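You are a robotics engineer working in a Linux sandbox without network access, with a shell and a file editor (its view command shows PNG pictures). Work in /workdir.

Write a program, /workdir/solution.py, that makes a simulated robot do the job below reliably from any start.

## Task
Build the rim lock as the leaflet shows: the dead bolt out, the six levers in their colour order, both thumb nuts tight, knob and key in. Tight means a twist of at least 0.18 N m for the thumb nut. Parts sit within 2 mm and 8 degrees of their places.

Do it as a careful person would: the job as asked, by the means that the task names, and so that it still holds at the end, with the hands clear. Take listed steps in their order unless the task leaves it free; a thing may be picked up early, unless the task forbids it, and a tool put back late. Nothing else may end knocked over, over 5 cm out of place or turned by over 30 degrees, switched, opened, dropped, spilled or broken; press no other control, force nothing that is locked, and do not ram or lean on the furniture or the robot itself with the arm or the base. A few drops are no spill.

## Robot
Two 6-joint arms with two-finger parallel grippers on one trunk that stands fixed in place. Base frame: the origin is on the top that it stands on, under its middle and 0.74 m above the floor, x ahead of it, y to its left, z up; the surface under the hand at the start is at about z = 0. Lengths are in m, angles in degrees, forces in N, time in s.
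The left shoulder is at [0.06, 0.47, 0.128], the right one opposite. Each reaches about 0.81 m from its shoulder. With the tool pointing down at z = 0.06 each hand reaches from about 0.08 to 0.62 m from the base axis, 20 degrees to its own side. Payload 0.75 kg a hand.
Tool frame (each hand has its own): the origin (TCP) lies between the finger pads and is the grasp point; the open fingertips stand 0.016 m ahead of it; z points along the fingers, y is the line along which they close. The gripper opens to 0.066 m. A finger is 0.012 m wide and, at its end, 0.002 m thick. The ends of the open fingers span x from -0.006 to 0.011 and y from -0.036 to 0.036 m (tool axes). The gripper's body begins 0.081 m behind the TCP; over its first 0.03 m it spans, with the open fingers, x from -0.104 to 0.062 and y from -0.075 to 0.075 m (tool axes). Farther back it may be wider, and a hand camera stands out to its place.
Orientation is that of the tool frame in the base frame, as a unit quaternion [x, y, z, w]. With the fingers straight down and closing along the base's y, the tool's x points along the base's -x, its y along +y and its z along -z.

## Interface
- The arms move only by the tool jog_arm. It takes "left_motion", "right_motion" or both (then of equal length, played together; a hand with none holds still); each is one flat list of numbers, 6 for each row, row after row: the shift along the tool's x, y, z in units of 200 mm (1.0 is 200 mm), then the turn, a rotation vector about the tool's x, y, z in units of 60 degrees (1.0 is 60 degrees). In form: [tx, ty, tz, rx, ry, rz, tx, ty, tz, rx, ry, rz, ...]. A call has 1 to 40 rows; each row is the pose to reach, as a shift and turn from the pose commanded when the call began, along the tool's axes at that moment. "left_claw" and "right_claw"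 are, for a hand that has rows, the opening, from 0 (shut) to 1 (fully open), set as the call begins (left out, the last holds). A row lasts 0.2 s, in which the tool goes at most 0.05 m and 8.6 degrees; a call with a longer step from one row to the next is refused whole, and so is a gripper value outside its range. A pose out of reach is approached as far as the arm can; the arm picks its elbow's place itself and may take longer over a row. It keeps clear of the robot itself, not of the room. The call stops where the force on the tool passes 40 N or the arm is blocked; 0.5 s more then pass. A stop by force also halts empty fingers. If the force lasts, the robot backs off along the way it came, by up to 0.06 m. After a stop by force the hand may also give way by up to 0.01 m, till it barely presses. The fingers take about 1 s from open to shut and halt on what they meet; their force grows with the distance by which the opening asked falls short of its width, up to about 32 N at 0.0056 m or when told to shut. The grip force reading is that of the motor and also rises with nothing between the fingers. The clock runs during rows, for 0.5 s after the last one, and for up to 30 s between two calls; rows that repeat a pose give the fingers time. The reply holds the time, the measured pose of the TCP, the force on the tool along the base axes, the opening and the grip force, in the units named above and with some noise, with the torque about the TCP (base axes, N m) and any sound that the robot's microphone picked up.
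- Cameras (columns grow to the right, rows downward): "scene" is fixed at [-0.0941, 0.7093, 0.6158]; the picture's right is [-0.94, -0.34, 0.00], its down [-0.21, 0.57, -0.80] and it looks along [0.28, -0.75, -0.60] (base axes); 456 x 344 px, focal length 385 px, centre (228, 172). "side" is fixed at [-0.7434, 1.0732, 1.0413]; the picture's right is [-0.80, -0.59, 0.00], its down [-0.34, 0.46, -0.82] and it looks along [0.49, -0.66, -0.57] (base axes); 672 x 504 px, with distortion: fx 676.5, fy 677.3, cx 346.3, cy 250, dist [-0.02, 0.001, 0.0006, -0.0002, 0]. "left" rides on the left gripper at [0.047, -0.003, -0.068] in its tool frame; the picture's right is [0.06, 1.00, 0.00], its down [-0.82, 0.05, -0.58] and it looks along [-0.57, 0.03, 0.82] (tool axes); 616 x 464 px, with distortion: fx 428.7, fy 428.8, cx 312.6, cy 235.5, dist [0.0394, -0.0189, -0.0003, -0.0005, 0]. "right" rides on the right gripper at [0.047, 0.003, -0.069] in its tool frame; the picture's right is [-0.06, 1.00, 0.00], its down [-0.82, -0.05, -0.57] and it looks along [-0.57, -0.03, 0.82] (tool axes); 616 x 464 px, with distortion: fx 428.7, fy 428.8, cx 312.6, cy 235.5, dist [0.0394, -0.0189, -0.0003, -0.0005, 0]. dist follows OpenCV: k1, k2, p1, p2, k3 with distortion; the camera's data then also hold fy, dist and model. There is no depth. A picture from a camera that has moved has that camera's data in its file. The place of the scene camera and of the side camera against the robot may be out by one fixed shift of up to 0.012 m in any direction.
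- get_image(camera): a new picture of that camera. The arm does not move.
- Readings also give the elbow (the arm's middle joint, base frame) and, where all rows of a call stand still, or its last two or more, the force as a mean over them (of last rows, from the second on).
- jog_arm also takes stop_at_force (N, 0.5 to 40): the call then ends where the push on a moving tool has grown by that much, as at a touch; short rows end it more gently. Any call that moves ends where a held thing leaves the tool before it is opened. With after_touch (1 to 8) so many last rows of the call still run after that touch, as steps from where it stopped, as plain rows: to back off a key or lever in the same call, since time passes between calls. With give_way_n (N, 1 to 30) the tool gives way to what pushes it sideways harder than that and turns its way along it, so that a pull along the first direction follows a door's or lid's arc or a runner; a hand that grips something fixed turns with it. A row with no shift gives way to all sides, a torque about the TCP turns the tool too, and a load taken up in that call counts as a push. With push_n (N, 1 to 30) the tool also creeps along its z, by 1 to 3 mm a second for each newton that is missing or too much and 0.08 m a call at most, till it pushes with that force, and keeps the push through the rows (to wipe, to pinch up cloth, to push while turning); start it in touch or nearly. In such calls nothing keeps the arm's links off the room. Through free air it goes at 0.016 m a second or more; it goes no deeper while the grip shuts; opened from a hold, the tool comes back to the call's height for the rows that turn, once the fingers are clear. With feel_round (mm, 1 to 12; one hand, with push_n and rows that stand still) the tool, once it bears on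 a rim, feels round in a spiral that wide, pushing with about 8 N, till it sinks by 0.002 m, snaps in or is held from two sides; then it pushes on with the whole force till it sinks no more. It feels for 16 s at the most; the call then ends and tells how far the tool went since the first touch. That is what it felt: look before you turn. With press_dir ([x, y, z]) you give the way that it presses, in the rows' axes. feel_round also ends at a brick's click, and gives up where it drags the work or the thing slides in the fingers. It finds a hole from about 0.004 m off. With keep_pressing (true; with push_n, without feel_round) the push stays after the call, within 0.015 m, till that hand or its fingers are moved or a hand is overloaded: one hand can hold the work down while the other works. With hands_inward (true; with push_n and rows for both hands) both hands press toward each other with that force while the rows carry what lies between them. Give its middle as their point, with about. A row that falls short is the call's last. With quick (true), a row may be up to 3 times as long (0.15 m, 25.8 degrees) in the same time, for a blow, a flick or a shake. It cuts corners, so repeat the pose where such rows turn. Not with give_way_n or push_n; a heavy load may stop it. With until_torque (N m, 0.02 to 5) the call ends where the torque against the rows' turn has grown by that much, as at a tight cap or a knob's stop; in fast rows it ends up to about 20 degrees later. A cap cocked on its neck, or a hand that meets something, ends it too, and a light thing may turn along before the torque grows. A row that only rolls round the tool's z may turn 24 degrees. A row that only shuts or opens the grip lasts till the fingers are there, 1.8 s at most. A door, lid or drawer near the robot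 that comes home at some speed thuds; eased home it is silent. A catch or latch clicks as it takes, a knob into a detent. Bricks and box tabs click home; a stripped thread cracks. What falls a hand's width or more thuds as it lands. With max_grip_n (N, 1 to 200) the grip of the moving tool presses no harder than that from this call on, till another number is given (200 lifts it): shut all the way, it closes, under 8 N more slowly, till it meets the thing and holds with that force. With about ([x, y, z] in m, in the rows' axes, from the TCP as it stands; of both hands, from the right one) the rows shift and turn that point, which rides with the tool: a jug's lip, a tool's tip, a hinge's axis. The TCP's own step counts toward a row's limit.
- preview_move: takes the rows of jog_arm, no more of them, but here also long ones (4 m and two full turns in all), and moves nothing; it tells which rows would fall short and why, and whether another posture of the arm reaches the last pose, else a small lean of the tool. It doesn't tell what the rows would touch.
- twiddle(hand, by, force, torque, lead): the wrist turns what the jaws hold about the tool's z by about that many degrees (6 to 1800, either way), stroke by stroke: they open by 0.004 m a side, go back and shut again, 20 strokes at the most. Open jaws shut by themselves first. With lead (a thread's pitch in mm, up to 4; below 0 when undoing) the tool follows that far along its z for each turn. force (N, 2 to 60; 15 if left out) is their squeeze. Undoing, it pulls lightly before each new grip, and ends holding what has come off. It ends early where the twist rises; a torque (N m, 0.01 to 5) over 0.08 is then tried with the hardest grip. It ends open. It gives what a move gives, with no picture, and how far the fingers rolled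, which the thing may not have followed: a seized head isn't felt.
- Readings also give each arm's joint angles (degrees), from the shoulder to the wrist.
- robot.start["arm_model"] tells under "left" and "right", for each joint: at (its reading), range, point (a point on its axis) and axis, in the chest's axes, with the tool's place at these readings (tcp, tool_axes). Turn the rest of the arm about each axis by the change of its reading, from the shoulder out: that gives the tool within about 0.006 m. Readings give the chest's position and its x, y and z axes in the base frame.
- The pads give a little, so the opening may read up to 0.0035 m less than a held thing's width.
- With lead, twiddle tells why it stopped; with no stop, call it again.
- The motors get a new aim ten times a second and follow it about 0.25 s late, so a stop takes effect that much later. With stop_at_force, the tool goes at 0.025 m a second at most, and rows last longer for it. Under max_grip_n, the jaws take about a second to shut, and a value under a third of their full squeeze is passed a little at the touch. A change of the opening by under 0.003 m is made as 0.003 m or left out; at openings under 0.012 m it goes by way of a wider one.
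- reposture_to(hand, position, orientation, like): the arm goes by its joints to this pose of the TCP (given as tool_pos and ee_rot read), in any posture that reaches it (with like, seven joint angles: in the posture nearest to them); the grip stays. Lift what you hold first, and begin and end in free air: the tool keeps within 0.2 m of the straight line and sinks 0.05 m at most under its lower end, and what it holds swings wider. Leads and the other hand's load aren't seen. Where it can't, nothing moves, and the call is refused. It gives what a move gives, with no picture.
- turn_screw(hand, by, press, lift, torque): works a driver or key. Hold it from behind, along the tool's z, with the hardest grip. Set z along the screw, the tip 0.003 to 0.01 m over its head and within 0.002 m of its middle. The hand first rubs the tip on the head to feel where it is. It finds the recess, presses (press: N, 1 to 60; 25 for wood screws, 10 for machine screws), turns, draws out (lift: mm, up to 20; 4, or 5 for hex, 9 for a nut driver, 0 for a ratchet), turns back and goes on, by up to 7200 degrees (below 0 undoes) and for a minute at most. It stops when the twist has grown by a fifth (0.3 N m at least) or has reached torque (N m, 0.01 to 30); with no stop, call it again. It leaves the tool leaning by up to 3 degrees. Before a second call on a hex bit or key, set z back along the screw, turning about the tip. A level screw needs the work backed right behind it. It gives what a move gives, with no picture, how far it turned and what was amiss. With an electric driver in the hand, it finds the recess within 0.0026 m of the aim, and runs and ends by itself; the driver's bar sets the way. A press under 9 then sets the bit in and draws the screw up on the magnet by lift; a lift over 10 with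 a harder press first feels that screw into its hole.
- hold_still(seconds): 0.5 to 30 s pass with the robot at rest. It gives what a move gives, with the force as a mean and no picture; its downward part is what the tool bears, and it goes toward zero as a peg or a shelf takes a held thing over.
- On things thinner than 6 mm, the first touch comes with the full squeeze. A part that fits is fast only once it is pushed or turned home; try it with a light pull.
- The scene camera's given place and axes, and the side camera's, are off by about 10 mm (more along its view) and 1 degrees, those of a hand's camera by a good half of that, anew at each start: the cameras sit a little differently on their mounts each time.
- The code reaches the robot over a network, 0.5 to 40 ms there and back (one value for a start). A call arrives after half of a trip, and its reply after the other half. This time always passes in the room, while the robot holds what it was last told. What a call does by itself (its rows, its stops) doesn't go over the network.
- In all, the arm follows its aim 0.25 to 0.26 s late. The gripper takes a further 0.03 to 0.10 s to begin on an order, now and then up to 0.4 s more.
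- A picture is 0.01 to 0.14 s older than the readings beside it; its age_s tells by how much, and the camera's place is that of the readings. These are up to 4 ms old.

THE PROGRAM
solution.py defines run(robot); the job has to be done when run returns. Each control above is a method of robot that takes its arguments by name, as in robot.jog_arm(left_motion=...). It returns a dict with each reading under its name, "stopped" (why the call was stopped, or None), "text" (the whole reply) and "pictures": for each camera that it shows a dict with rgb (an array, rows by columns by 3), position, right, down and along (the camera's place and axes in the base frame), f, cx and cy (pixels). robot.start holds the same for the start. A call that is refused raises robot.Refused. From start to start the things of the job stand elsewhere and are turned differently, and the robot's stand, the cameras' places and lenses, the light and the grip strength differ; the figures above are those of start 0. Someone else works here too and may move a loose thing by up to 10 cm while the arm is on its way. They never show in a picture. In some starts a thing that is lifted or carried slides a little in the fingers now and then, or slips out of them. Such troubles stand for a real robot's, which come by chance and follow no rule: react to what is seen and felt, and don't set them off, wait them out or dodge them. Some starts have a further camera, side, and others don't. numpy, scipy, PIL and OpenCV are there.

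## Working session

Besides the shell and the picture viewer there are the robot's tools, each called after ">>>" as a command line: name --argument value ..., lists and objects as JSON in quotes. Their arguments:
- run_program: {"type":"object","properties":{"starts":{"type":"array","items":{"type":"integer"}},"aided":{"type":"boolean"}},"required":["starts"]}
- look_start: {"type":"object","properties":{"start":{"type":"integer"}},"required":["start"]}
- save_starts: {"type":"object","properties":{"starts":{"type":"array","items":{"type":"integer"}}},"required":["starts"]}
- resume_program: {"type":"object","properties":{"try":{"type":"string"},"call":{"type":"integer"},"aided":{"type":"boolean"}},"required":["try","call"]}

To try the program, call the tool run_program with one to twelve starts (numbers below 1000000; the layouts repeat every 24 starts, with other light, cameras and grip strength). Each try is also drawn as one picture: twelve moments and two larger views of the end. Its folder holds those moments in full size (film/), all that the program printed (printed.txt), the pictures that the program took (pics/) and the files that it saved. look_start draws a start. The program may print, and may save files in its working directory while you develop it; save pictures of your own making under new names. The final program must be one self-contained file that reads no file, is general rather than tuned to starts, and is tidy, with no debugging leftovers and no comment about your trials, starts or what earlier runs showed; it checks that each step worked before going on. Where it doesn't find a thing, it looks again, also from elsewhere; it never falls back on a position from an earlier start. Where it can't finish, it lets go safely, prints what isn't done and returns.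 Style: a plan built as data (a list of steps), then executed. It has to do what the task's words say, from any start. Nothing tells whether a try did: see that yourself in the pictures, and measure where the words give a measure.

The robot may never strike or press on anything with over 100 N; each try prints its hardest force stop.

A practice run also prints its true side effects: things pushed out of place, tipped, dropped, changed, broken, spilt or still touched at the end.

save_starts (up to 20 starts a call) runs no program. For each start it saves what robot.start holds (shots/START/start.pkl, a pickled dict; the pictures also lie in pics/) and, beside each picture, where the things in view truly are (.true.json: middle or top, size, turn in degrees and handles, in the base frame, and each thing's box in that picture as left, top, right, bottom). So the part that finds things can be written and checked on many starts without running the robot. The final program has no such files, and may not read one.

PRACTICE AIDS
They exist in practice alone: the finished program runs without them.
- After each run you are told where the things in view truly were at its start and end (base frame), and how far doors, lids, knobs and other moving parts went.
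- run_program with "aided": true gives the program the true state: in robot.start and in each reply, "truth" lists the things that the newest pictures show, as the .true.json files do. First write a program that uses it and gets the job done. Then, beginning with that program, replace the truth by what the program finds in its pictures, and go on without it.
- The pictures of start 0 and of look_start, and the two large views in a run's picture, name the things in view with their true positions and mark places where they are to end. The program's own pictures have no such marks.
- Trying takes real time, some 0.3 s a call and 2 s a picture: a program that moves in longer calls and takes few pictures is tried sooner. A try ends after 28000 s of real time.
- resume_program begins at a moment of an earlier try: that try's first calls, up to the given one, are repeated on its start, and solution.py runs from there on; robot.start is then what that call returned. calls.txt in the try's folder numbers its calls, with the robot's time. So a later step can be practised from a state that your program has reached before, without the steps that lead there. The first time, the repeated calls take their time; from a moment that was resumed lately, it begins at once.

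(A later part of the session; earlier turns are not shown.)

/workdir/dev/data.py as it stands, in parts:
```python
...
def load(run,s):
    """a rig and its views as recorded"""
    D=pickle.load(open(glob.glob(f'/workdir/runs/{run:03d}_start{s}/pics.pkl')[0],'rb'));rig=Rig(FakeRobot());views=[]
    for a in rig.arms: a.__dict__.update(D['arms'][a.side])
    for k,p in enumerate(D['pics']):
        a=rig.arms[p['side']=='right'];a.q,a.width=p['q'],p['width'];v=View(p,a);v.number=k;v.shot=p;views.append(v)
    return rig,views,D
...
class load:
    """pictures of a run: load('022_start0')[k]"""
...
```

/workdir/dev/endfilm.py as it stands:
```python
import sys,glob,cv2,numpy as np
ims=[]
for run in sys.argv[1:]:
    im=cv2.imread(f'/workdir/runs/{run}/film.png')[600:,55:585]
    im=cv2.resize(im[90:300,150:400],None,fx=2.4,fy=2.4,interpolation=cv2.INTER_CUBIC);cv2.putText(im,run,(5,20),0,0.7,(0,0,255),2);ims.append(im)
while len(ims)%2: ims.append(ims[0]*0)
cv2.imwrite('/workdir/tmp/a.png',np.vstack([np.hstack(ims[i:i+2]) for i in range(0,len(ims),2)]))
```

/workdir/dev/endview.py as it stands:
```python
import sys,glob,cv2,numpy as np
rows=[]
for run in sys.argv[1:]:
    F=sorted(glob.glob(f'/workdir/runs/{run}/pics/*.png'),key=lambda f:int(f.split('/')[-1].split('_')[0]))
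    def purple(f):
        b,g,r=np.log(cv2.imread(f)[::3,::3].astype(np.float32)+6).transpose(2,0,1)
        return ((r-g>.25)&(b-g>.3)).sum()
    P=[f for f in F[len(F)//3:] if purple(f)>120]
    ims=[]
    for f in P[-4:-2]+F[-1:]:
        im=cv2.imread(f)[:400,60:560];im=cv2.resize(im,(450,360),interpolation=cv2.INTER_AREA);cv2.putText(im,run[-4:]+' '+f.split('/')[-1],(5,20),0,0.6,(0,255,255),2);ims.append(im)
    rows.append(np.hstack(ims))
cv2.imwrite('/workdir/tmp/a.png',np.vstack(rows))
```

View /workdir/tmp/a.png

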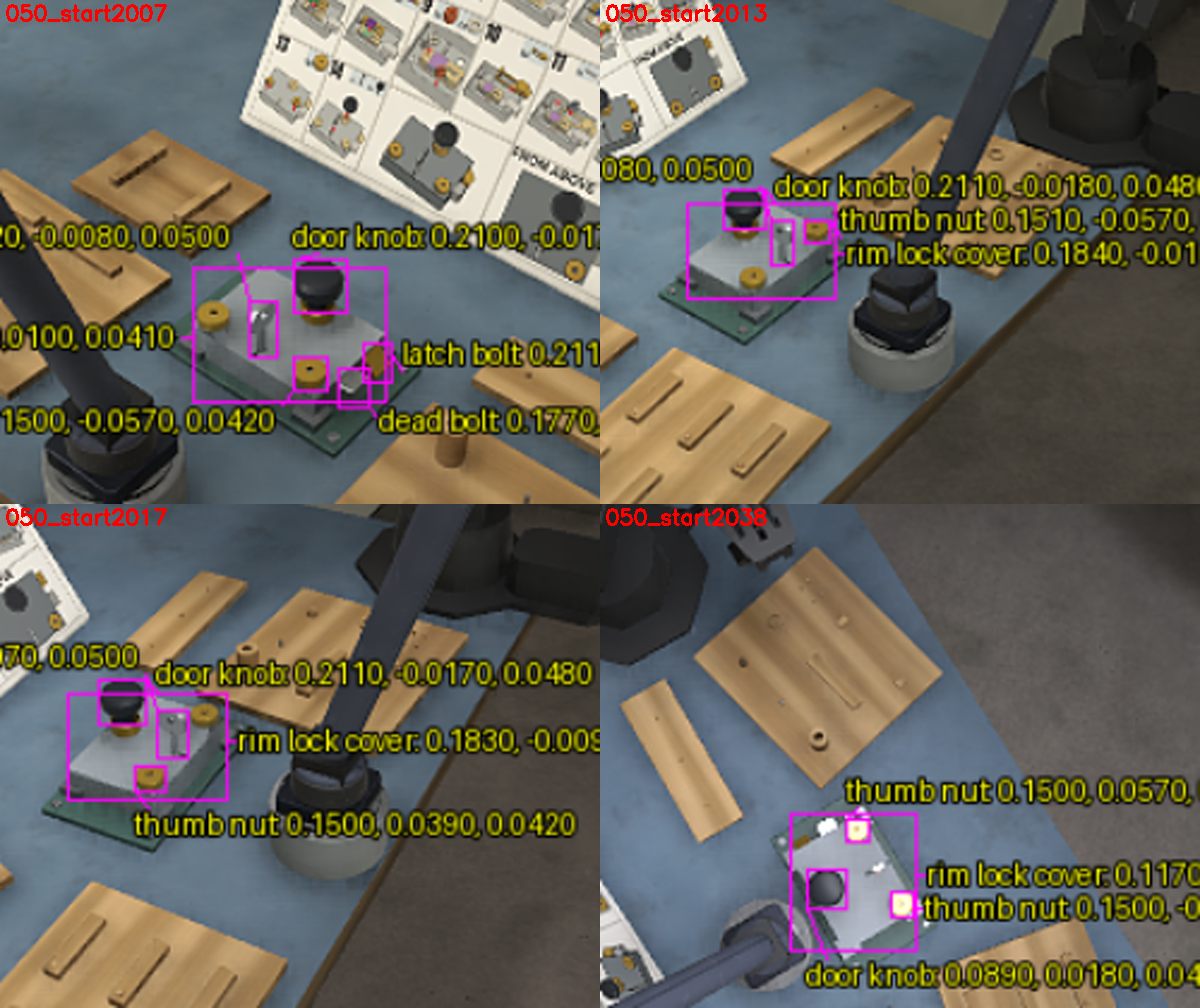

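View /workdir/tmp/b.png

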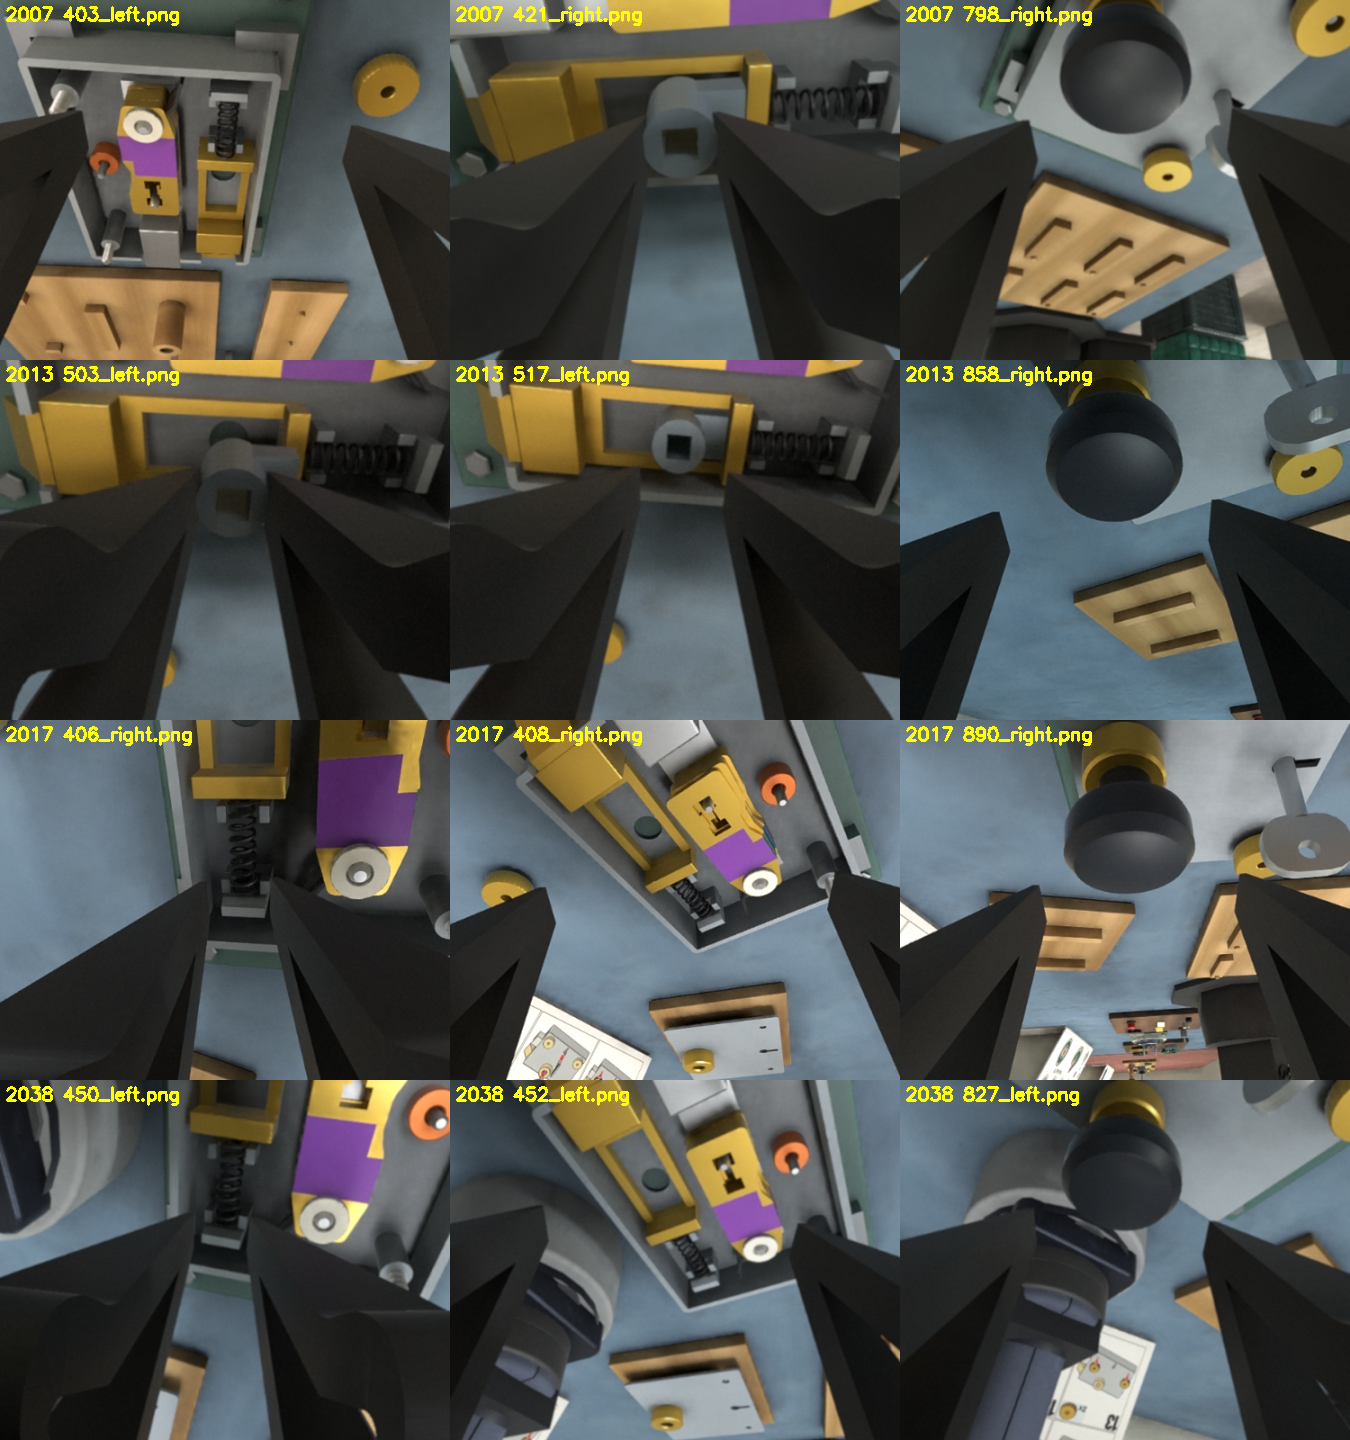

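>>> run_program --starts '[2018,2021,2034,2039]' --aided false

```text
start 2018: the program ran to its end; ended at 1951 s after 1165 calls; force stops 0; side effects: none; picture: runs/051_start2018/film.png
truly, at the start (base frame, m): dead bolt middle [0.02, -0.191, 0.031], turned -93.0 degrees; red-marked lever middle [0.087, 0.204, 0.021], turned -97.0 degrees; white-marked lever middle [0.042, 0.308, 0.021], turned -97.0 degrees; blue-marked lever middle [0.144, 0.197, 0.021], turned -97.0 degrees; black-marked lever middle [0.099, 0.301, 0.021], turned -97.0 degrees; green-marked lever middle [0.029, 0.211, 0.021], turned -97.0 degrees; purple-marked lever middle [0.157, 0.294, 0.021], turned -97.0 degrees; packing washer middle [0.132, -0.295, 0.022], turned -93.0 degrees; key bush middle [0.353, -0.256, 0.005], turned -7.0 degrees; latch bolt middle [0.076, -0.195, 0.029], turned -93.0 degrees; knob follower middle [0.211, -0.398, 0.012], turned 121.0 degrees; latch spring middle [0.014, -0.297, 0.016], turned 177.0 degrees; rim lock cover middle [0.29, 0.251, 0.03], turned -78.0 degrees; door knob middle [0.334, -0.355, 0.034], turned 165.0 degrees; pipe key middle [0.136, -0.228, 0.042], turned -93.0 degrees; thumb nut middle [0.298, 0.033, 0.007], turned 67.0 degrees
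truly, at the end (base frame, m): dead bolt middle [0.177, -0.026, 0.022], turned -90.0 degrees; red-marked lever middle [0.18, 0.005, 0.015], turned -87.0 degrees; white-marked lever middle [0.18, 0.005, 0.018], turned -87.0 degrees; blue-marked lever middle [0.179, 0.004, 0.02], turned -89.0 degrees; black-marked lever middle [0.179, 0.004, 0.022], turned -89.0 degrees; green-marked lever middle [0.179, 0.004, 0.025], turned -90.0 degrees; packing washer middle [0.177, 0.024, 0.03], turned -87.0 degrees; key bush middle [0.153, -0.008, 0.016], turned -58.0 degrees; latch bolt middle [0.211, -0.04, 0.02], turned -90.0 degrees; knob follower middle [0.211, -0.014, 0.021], turned -90.0 degrees; latch spring middle [0.21, 0.021, 0.024], turned 2.0 degrees; rim lock cover middle [0.183, -0.01, 0.041], turned -89.0 degrees; door knob middle [0.211, -0.017, 0.048], turned 179.0 degrees; pipe key middle [0.153, -0.008, 0.05], turned -90.0 degrees; thumb nut middle [0.15, -0.057, 0.042], turned 45.0 degrees; thumb nut middle [0.15, 0.038, 0.042], turned 85.0 degrees
red lever: the arm was stopped: stopped in row 8 (left hand): the held thing left the tool; the commanded pose is now the measured one
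latch: the arm was stopped: stopped in row 6 (right hand): the held thing left the tool; the commanded pose is now the measured one
latch spring: the latch spring sat badly in the fingers
latch spring: the latch spring sat badly in the fingers
cover: the cover sat badly in the fingers
cover: the arm was stopped: stopped in row 11 (left hand): the held thing left the tool; the commanded pose is now the measured one
thumb nut: the arm was stopped: stopped in row 6 (left hand): the held thing left the tool; the commanded pose is now the measured one
key: the key does not sit right
The lock is built.

start 2021: the program ran to its end; ended at 1306 s after 830 calls; force stops 0; side effects: none; picture: runs/051_start2021/film.png
truly, at the start (base frame, m): dead bolt middle [0.042, -0.192, 0.031], turned -101.0 degrees; red-marked lever middle [0.106, 0.196, 0.021], turned -92.0 degrees; white-marked lever middle [0.051, 0.296, 0.021], turned -92.0 degrees; blue-marked lever middle [0.164, 0.194, 0.021], turned -92.0 degrees; black-marked lever middle [0.109, 0.294, 0.021], turned -92.0 degrees; green-marked lever middle [0.048, 0.198, 0.021], turned -92.0 degrees; purple-marked lever middle [0.167, 0.292, 0.021], turned -92.0 degrees; packing washer middle [0.139, -0.31, 0.022], turned -101.0 degrees; key bush middle [0.386, -0.184, 0.005], turned 87.0 degrees; latch bolt middle [0.097, -0.204, 0.029], turned -101.0 degrees; knob follower middle [0.282, -0.353, 0.024], turned 139.0 degrees; latch spring middle [0.022, -0.297, 0.016], turned 169.0 degrees; rim lock cover middle [0.297, 0.209, 0.03], turned -88.0 degrees; door knob middle [0.338, -0.011, 0.034], turned -155.0 degrees; pipe key middle [0.152, -0.245, 0.042], turned -101.0 degrees; thumb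 nut middle [0.387, -0.288, 0.007], turned 167.0 degrees
truly, at the end (base frame, m): dead bolt middle [0.177, -0.026, 0.022], turned -90.0 degrees; red-marked lever middle [0.179, 0.004, 0.015], turned -92.0 degrees; white-marked lever middle [0.179, 0.004, 0.018], turned -92.0 degrees; blue-marked lever middle [0.179, 0.004, 0.02], turned -92.0 degrees; black-marked lever middle [0.179, 0.004, 0.022], turned -92.0 degrees; green-marked lever middle [0.179, 0.004, 0.025], turned -89.0 degrees; purple-marked lever middle [0.179, 0.004, 0.027], turned -91.0 degrees; packing washer middle [0.177, 0.024, 0.03], turned -87.0 degrees; key bush middle [0.153, -0.009, 0.016], turned -137.0 degrees; latch bolt middle [0.211, -0.041, 0.02], turned -91.0 degrees; knob follower middle [0.211, -0.015, 0.021], turned -92.0 degrees; latch spring middle [0.211, 0.02, 0.023], turned 0.0 degrees; rim lock cover middle [0.183, -0.011, 0.041], turned -90.0 degrees; door knob middle [0.211, -0.019, 0.048], turned 178.0 degrees; pipe key middle [0.153, -0.009, 0.05], turned -90.0 degrees; thumb nut middle [0.15, 0.038, 0.042], turned -157.0 degrees
The lock is built.

start 2034: the program ran to its end; ended at 1370 s after 827 calls; force stops 0; side effects: none; picture: runs/051_start2034/film.png
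truly, at the start (base frame, m): dead bolt middle [0.058, -0.214, 0.031], turned -90.0 degrees; red-marked lever middle [0.099, 0.198, 0.021], turned -92.0 degrees; white-marked lever middle [0.045, 0.298, 0.021], turned -92.0 degrees; blue-marked lever middle [0.157, 0.196, 0.021], turned -92.0 degrees; black-marked lever middle [0.103, 0.296, 0.021], turned -92.0 degrees; green-marked lever middle [0.041, 0.2, 0.021], turned -92.0 degrees; purple-marked lever middle [0.161, 0.294, 0.021], turned -92.0 degrees; packing washer middle [0.177, -0.31, 0.022], turned -90.0 degrees; key bush middle [0.28, 0.023, 0.005], turned -21.0 degrees; latch bolt middle [0.114, -0.214, 0.029], turned -90.0 degrees; knob follower middle [0.108, -0.057, 0.012], turned 135.0 degrees; latch spring middle [0.059, -0.32, 0.016], turned -180.0 degrees; rim lock cover middle [0.276, 0.184, 0.03], turned -94.0 degrees; door knob middle [0.345, -0.052, 0.034], turned -166.0 degrees; pipe key middle [0.176, -0.243, 0.042], turned -90.0 degrees; thumb nut middle [0.231, -0.204, 0.007], turned -152.0 degrees
truly, at the end (base frame, m): dead bolt middle [0.177, -0.024, 0.022], turned -90.0 degrees; red-marked lever middle [0.179, 0.006, 0.015], turned -90.0 degrees; white-marked lever middle [0.179, 0.006, 0.018], turned -90.0 degrees; blue-marked lever middle [0.179, 0.006, 0.02], turned -90.0 degrees; black-marked lever middle [0.179, 0.006, 0.022], turned -90.0 degrees; green-marked lever middle [0.179, 0.006, 0.025], turned -90.0 degrees; purple-marked lever middle [0.179, 0.006, 0.027], turned -89.0 degrees; packing washer middle [0.177, 0.025, 0.03], turned -74.0 degrees; key bush middle [0.153, -0.006, 0.016], turned 20.0 degrees; latch bolt middle [0.21, -0.039, 0.02], turned -90.0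 degrees; knob follower middle [0.21, -0.013, 0.021], turned -90.0 degrees; latch spring middle [0.211, 0.021, 0.024], turned 1.0 degrees; rim lock cover middle [0.182, -0.008, 0.041], turned -90.0 degrees; door knob middle [0.21, -0.017, 0.048], turned 180.0 degrees; pipe key middle [0.152, -0.007, 0.05], turned -90.0 degrees; thumb nut middle [0.15, 0.039, 0.042], turned -149.0 degrees
dead bolt: the arm was stopped: stopped in row 9 (right hand): the held thing left the tool; the commanded pose is now the measured one
cover: the arm was stopped: stopped in row 8 (left hand): the held thing left the tool; the commanded pose is now the measured one
The lock is built.

start 2039: the program ran to its end; ended at 1171 s after 704 calls; force stops 0; side effects: none; picture: runs/051_start2039/film.png
truly, at the start (base frame, m): dead bolt middle [0.03, -0.208, 0.031], turned -91.0 degrees; red-marked lever middle [0.084, 0.194, 0.021], turned -103.0 degrees; white-marked lever middle [0.049, 0.303, 0.021], turned -103.0 degrees; blue-marked lever middle [0.14, 0.181, 0.021], turned -103.0 degrees; black-marked lever middle [0.106, 0.29, 0.021], turned -103.0 degrees; green-marked lever middle [0.027, 0.207, 0.021], turned -103.0 degrees; purple-marked lever middle [0.162, 0.276, 0.021], turned -103.0 degrees; packing washer middle [0.147, -0.307, 0.022], turned -91.0 degrees; key bush middle [0.324, -0.168, 0.007], turned 90.0 degrees; latch bolt middle [0.086, -0.21, 0.029], turned -91.0 degrees; knob follower middle [0.239, -0.387, 0.012], turned -12.0 degrees; latch spring middle [0.029, -0.314, 0.016], turned 179.0 degrees; rim lock cover middle [0.295, 0.213, 0.03], turned -83.0 degrees; door knob middle [0.341, 0.056, 0.034], turned 146.0 degrees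; pipe key middle [0.147, -0.24, 0.042], turned -91.0 degrees; thumb nut middle [0.235, -0.166, 0.007], turned 89.0 degrees
truly, at the end (base frame, m): dead bolt middle [0.177, -0.026, 0.022], turned -90.0 degrees; red-marked lever middle [0.179, 0.005, 0.015], turned -91.0 degrees; white-marked lever middle [0.179, 0.005, 0.018], turned -91.0 degrees; blue-marked lever middle [0.18, 0.005, 0.02], turned -90.0 degrees; black-marked lever middle [0.18, 0.004, 0.022], turned -90.0 degrees; green-marked lever middle [0.179, 0.004, 0.025], turned -93.0 degrees; purple-marked lever middle [0.179, 0.004, 0.027], turned -91.0 degrees; packing washer middle [0.178, 0.024, 0.03], turned -84.0 degrees; key bush middle [0.153, -0.008, 0.016], turned 138.0 degrees; latch bolt middle [0.211, -0.041, 0.02], turned -90.0 degrees; latch spring middle [0.212, 0.018, 0.023], turned 180.0 degrees; rim lock cover middle [0.184, -0.01, 0.041], turned -90.0 degrees; door knob middle [0.212, -0.018, 0.048], turned -179.0 degrees; pipe key middle [0.153, -0.008, 0.05], turned -91.0 degrees; thumb nut middle [0.15, -0.057, 0.042], turned 141.0 degrees; thumb nut middle [0.151, 0.038, 0.042], turned 109.0 degrees
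The lock is built.
```

```bash
cd /workdir && cmp solution.py keep/solution_049.py && echo same && python3 dev/endview.py 051_start2018 051_start2021 051_start2034 051_start2039 && cp tmp/a.png tmp/b.png && python3 dev/endfilm.py 051_start2018 051_start2021 051_start2034 051_start2039; grep -c "held thing left" runs/049_*/printed.txt runs/05[01]_*/printed.txt
```

```text
same
runs/049_start2002/printed.txt:0
runs/049_start2003/printed.txt:4
runs/049_start2006/printed.txt:1
runs/049_start2032/printed.txt:0
runs/050_start2007/printed.txt:2
runs/050_start2013/printed.txt:2
runs/050_start2017/printed.txt:2
runs/050_start2038/printed.txt:2
runs/051_start2018/printed.txt:4
runs/051_start2021/printed.txt:0
runs/051_start2034/printed.txt:2
runs/051_start2039/printed.txt:0
```

View /workdir/tmp/a.png

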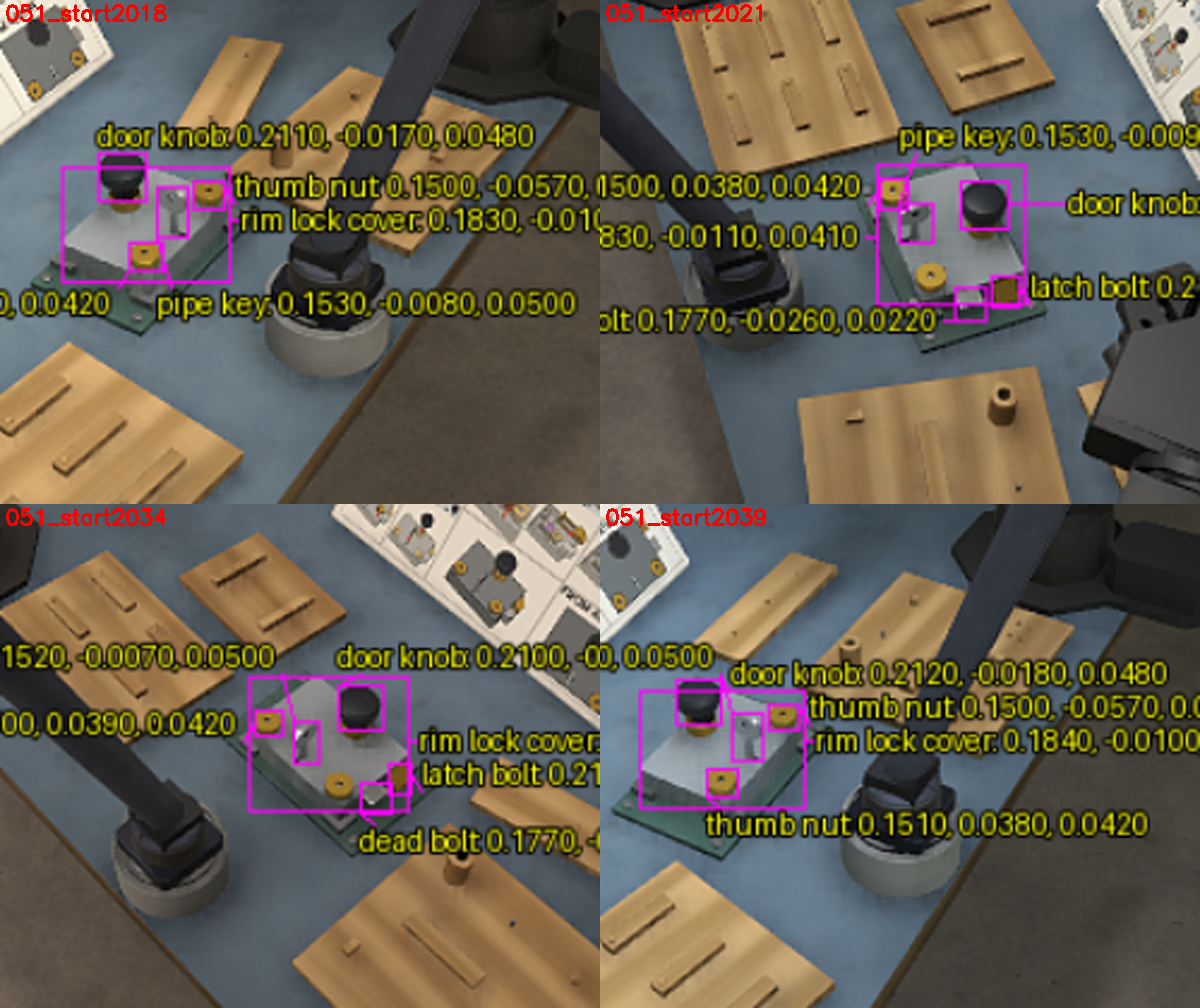

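View /workdir/tmp/b.png

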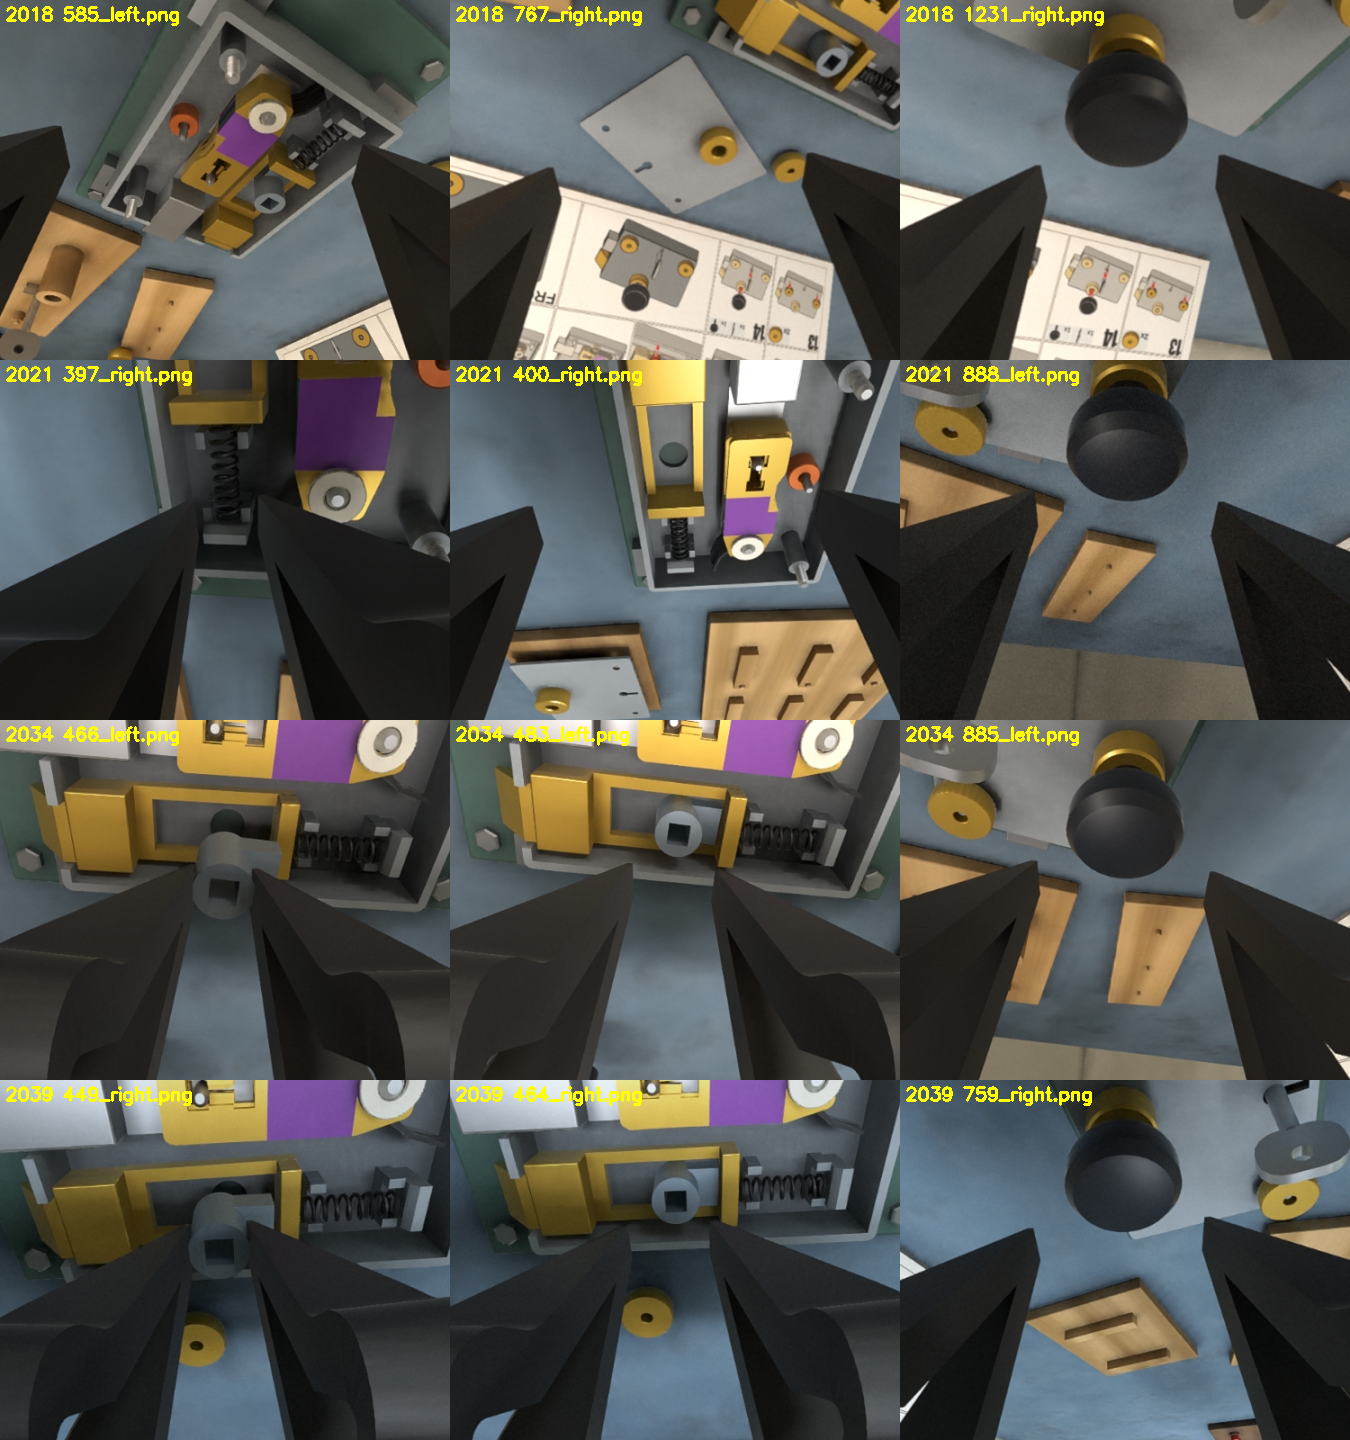

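```bash
cd /workdir && grep -n "def case_shape" -A32 src/40_models.py; grep -n "def spring_shape" -A16 src/40_models.py; grep -n "def latch_shape" -A14 src/40_models.py; ls shots | head -50 | tr '\n' ' '; python3 - <<'E'
import json,glob
for f in sorted(glob.glob('/workdir/shots/0/pics/*scene*.true.json')+glob.glob('/workdir/start0/pics/*scene*.json')):
    d=json.load(open(f));print(f, type(d), list(d)[:12] if isinstance(d,dict) else len(d))
    L=d if isinstance(d,list) else sum([v for v in d.values() if isinstance(v,list)],[])
    for t in L:
        if isinstance(t,dict) and any(k in json.dumps(t) for k in ('spring','latch','case','place','goal')): print('  ',t)
E
```

```text
72:def case_shape():
73-    """The case, with the origin in the middle of the top of its walls."""
74-    s, plate, floor = Shape(), PLATE, FLOOR
75-    inside = [(62, -17.4), (58.9, -17.4), (58.9, -42.9), (-58.9, -42.9), (-58.9, 42.9), (58.9, 42.9), (58.9, 38.4)]
76-    s.prism(np.vstack([[(62, 38.4)], rectangle(-62.05, 62.05, -46.05, 46.05, 2.5), inside]), floor, 0, solid=False)
77-    for x0, x1, y0, y1 in ((-61, 61, 43, 46), (-61, 61, -46, -43), (-62, -59, -43, 43), (59, 62, -43, -17.5),
78-                           (59, 62, 38.5, 43)):
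79-        s.bulk(x0, x1, y0, y1, plate, 0)
80-    s.bulk(-61, 62, -45, 45, plate, floor).box(58.9, 62.05, 5.4, 17.65, floor, 0)
81-    s.mark([(62, -17.4, floor), (62, 5.4, floor)]).mark([(62, 17.65, floor), (62, 38.4, floor)])
82-    s.mark(np.c_[circle(*FOLLOWER_HOLE, 6.43)[[*range(24), 0]], np.full(25, floor)])
83-    for stud in STUDS:
84-        s.rod(*stud, 5.07, floor, 0).lathe(*stud, [(2.22, 0), (2.22, 11), (1.6, 12)])
85-    s.lathe(*PIVOT, [(2.8, floor), (2.8, -1.2), (1.7, 0)])
86-    s.rod(*KEY_PIN, 1.57, floor, -4.1).box(-51.15, -47.5, 20.9, 35.1, floor, -3.5)
87-    cradle = [(-7.8, floor), (7.8, floor), (7.8, -9.2), (5, -9.2), (5, -14.9), (-5, -14.9), (-5, -9.2), (-7.8, -9.2)]
88-    for x in (-19.5, -43.05):
89-        s.prism(np.array(cradle), x - 2.4, x + 2.4, place=at(0, 28, 0) @ rz(90) @ rx(90), solid=False)
90-        for y0, y1, top in ((20.2, 23, -9.2), (23, 33, -14.9), (33, 35.8, -9.2)):
91-            s.bulk(x - 2.4, x + 2.4, y0, y1, floor, top)
92-    return s
93-
94-
95-def dead_bolt_shape():
96-    plate = np.array([(22.3, 11), (-59.75, 11), (-59.75, -11), (-16.55, -11), (-14.8, -6.1), (-7.9, -6.1), (-6.3, -11),
97-                      (22.3, -11)])
98-    s = Shape().prism(plate, 0, 3, solid=False).bulk(-59.7, 22.3, -6, 11, 0, 3)
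99-    s.edges = s.edges[s.edges[:, :2, 0].min(axis=1) < 22]
100-    s.prism(rectangle(-52.95, -34.55, -3.1, 3.1, 2), 0, 3, hole=True).box(22.3, 59.75, -10.7, 10.7, 0, 17.5)
101-    return s.lathe(STUMP, 0, [(2.1, 3), (2.1, 20.55), (1.2, 21.55)])
102-
103-
104-def lever_shape():
162:def spring_shape():
163-    return Shape(vague=3.0).rod(0, 0, 4.4, -15, 15, place=ry(90))
164-
165-
166-def board_shape(length, width):
167-    """A board on the table, with the origin in the middle of its top."""
168-    return Shape().box(-length / 2, length / 2, -width / 2, width / 2, -BOARD_HEIGHT, 0)
169-
170-
171-def parts_board_shape():
172-    s = board_shape(219, 199.3).add(ring_shape(10.9, 5.25, 0, 36.3), at(-70.2, 62, 0))
173-    s.add(ring_shape(9.75, 6.6, 0, 4.4), at(73.9, 0, 0))
174-    for x, y in itertools.product((60, 82), (-62.4, -49.6)):
175-        s.box(x - 2, x + 2, y - 1.5, y + 1.5, 0, 4.4)
176-    return s
177-
178-
122:def latch_shape():
123-    frame = np.array([(-44.7, 0), (27, 0), (27, 17.5), (9.1, 17.5), (9.1, 6), (-38.95, 6), (-38.95, 16.8), (-44.7, 16.8)])
124-    s = Shape().prism(frame, -13, 13, place=rx(90), solid=False).box(-38.95, 3, -8.9, 8.9, 0, 6, hole=True)
125-    s.bulk(-44.7, -39, -13, 13, 0, 16.8).bulk(9.1, 27, -13, 13, 0, 17.5).bulk(3, 9.1, -13, 13, 0, 6)
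126-    s.bulk(-39, 3, 8.9, 13, 0, 6).bulk(-39, 3, -13, -8.9, 0, 6)
127-    return s.prism(np.array([(27, 0), (44.7, 0), (44.7, 1.7), (31.5, 17.8), (27, 17.8)]), -10, 10, place=rx(90))
128-
129-
130-def follower_shape():
131-    s = Shape().rod(0, 0, 8.25, 0, 21.8).rod(0, 0, 6.1, -2.4, 0).box(-3.7, 3.7, -3.7, 3.7, -2.4, 21.8, hole=True)
132-    return s.box(-15.55, -4.3, -7.05, 7.05, 0, 9)
133-
134-
135-def cover_shape():
136-    top = COVER_THICKNESS
0 1 10 1000 1001 1002 1003 1004 1005 1006 1007 1008 1009 1010 1011 1012 1013 1014 1015 1016 1017 1018 1019 1020 1021 1022 1023 1024 1025 1026 1027 1028 1029 1030 1031 1032 1033 1034 1035 1036 1037 1038 1039 1040 1041 1042 1043 1044 1045 1046 /workdir/shots/0/pics/000_scene.true.json <class 'dict'> ['time_s', 'things']
   {'name': 'latch bolt', 'centre': [0.097, -0.197, 0.029], 'size': [0.089, 0.026, 0.018], 'yaw': -94.0, 'tilt': 0, 'foot_top_z': [0.02, 0.038], 'box': [268, 137, 285, 157]}
   {'name': 'latch spring', 'centre': [0.035, -0.298, 0.016], 'size': [0.009, 0.009, 0.03], 'yaw': 176.0, 'tilt': 90, 'foot_top_z': [0.012, 0.021]}
/workdir/start0/pics/000_scene.json <class 'dict'> ['position', 'right', 'down', 'along', 'f', 'cx', 'cy', 'age_s']
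```

```bash
cd /workdir && python3 - <<'E'
import cv2,numpy as np,glob
ims=[]
for run,k in (('051_start2039',464),('051_start2034',483),('050_start2013',517),('049_start2006',482)):
    im=cv2.imread(glob.glob(f'runs/{run}/pics/{k}_*.png')[0])[70:190,260:500]
    im=cv2.resize(((im/255.)**0.7*255).astype(np.uint8),None,fx=3,fy=3,interpolation=cv2.INTER_CUBIC);cv2.putText(im,run,(5,20),0,.7,(0,0,255),2);ims.append(im)
cv2.imwrite('tmp/a.png',np.vstack([np.hstack(ims[:2]),np.hstack(ims[2:])]))
E
ls runs/051_start2039/pics | grep png | awk -F_ '$1>=390 && $1<=490' | tr '\n' ' '; ls tmp | grep -i leaf; ls . dev | head -80 | tr '\n' ' '
```

```text
400_right.png 402_right.png 405_right.png 413_right.png 429_right.png 431_right.png 433_right.png 436_right.png 440_right.png 449_right.png 464_right.png 466_right.png 468_right.png 473_left.png 482_left.png 483_left.png 485_left.png .: dev final.py keep mk.sh pics runs shots solution.py src src_022 src_025 src_026 src_028 src_029 src_036 src_040 src_043 src_045 src_049 start0 tmp  dev: base0.py bias.py cal0.py data.py ed.py endfilm.py endview.py explore.py ins.py kin.py lib.py mont.py nut.py pv.py rec.py rel.py replay.py rig0.py sm.py tx.py x_calib.py x_ctl.py x_ctl2.py x_ctl3.py x_fric.py x_insp.py x_key.py x_nut.py x_parts.py x_prev.py x_prev2.py x_prev3.py x_retake.py x_run.py x_shove.py x_shove2.py x_survey.py 
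```

View /workdir/tmp/a.png

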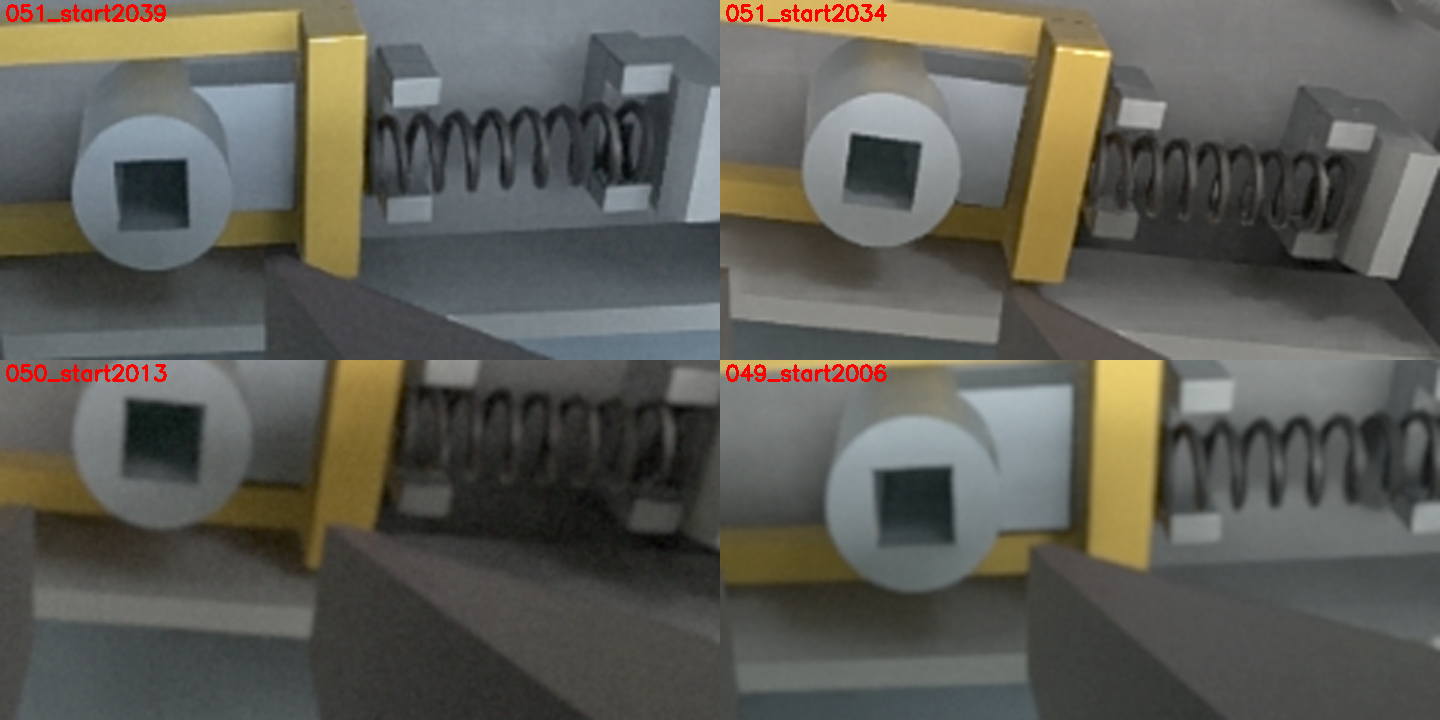

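>>> save_starts --starts '[2039,2034,2002]'

```text
shots/2039: start.pkl, pics/000_scene.true.json, pics/000_right.true.json, pics/000_left.true.json, pics/000_side.true.json
shots/2034: start.pkl, pics/000_scene.true.json, pics/000_right.true.json, pics/000_left.true.json, pics/000_side.true.json
shots/2002: start.pkl, pics/000_scene.true.json, pics/000_right.true.json, pics/000_left.true.json, pics/000_side.true.json
```

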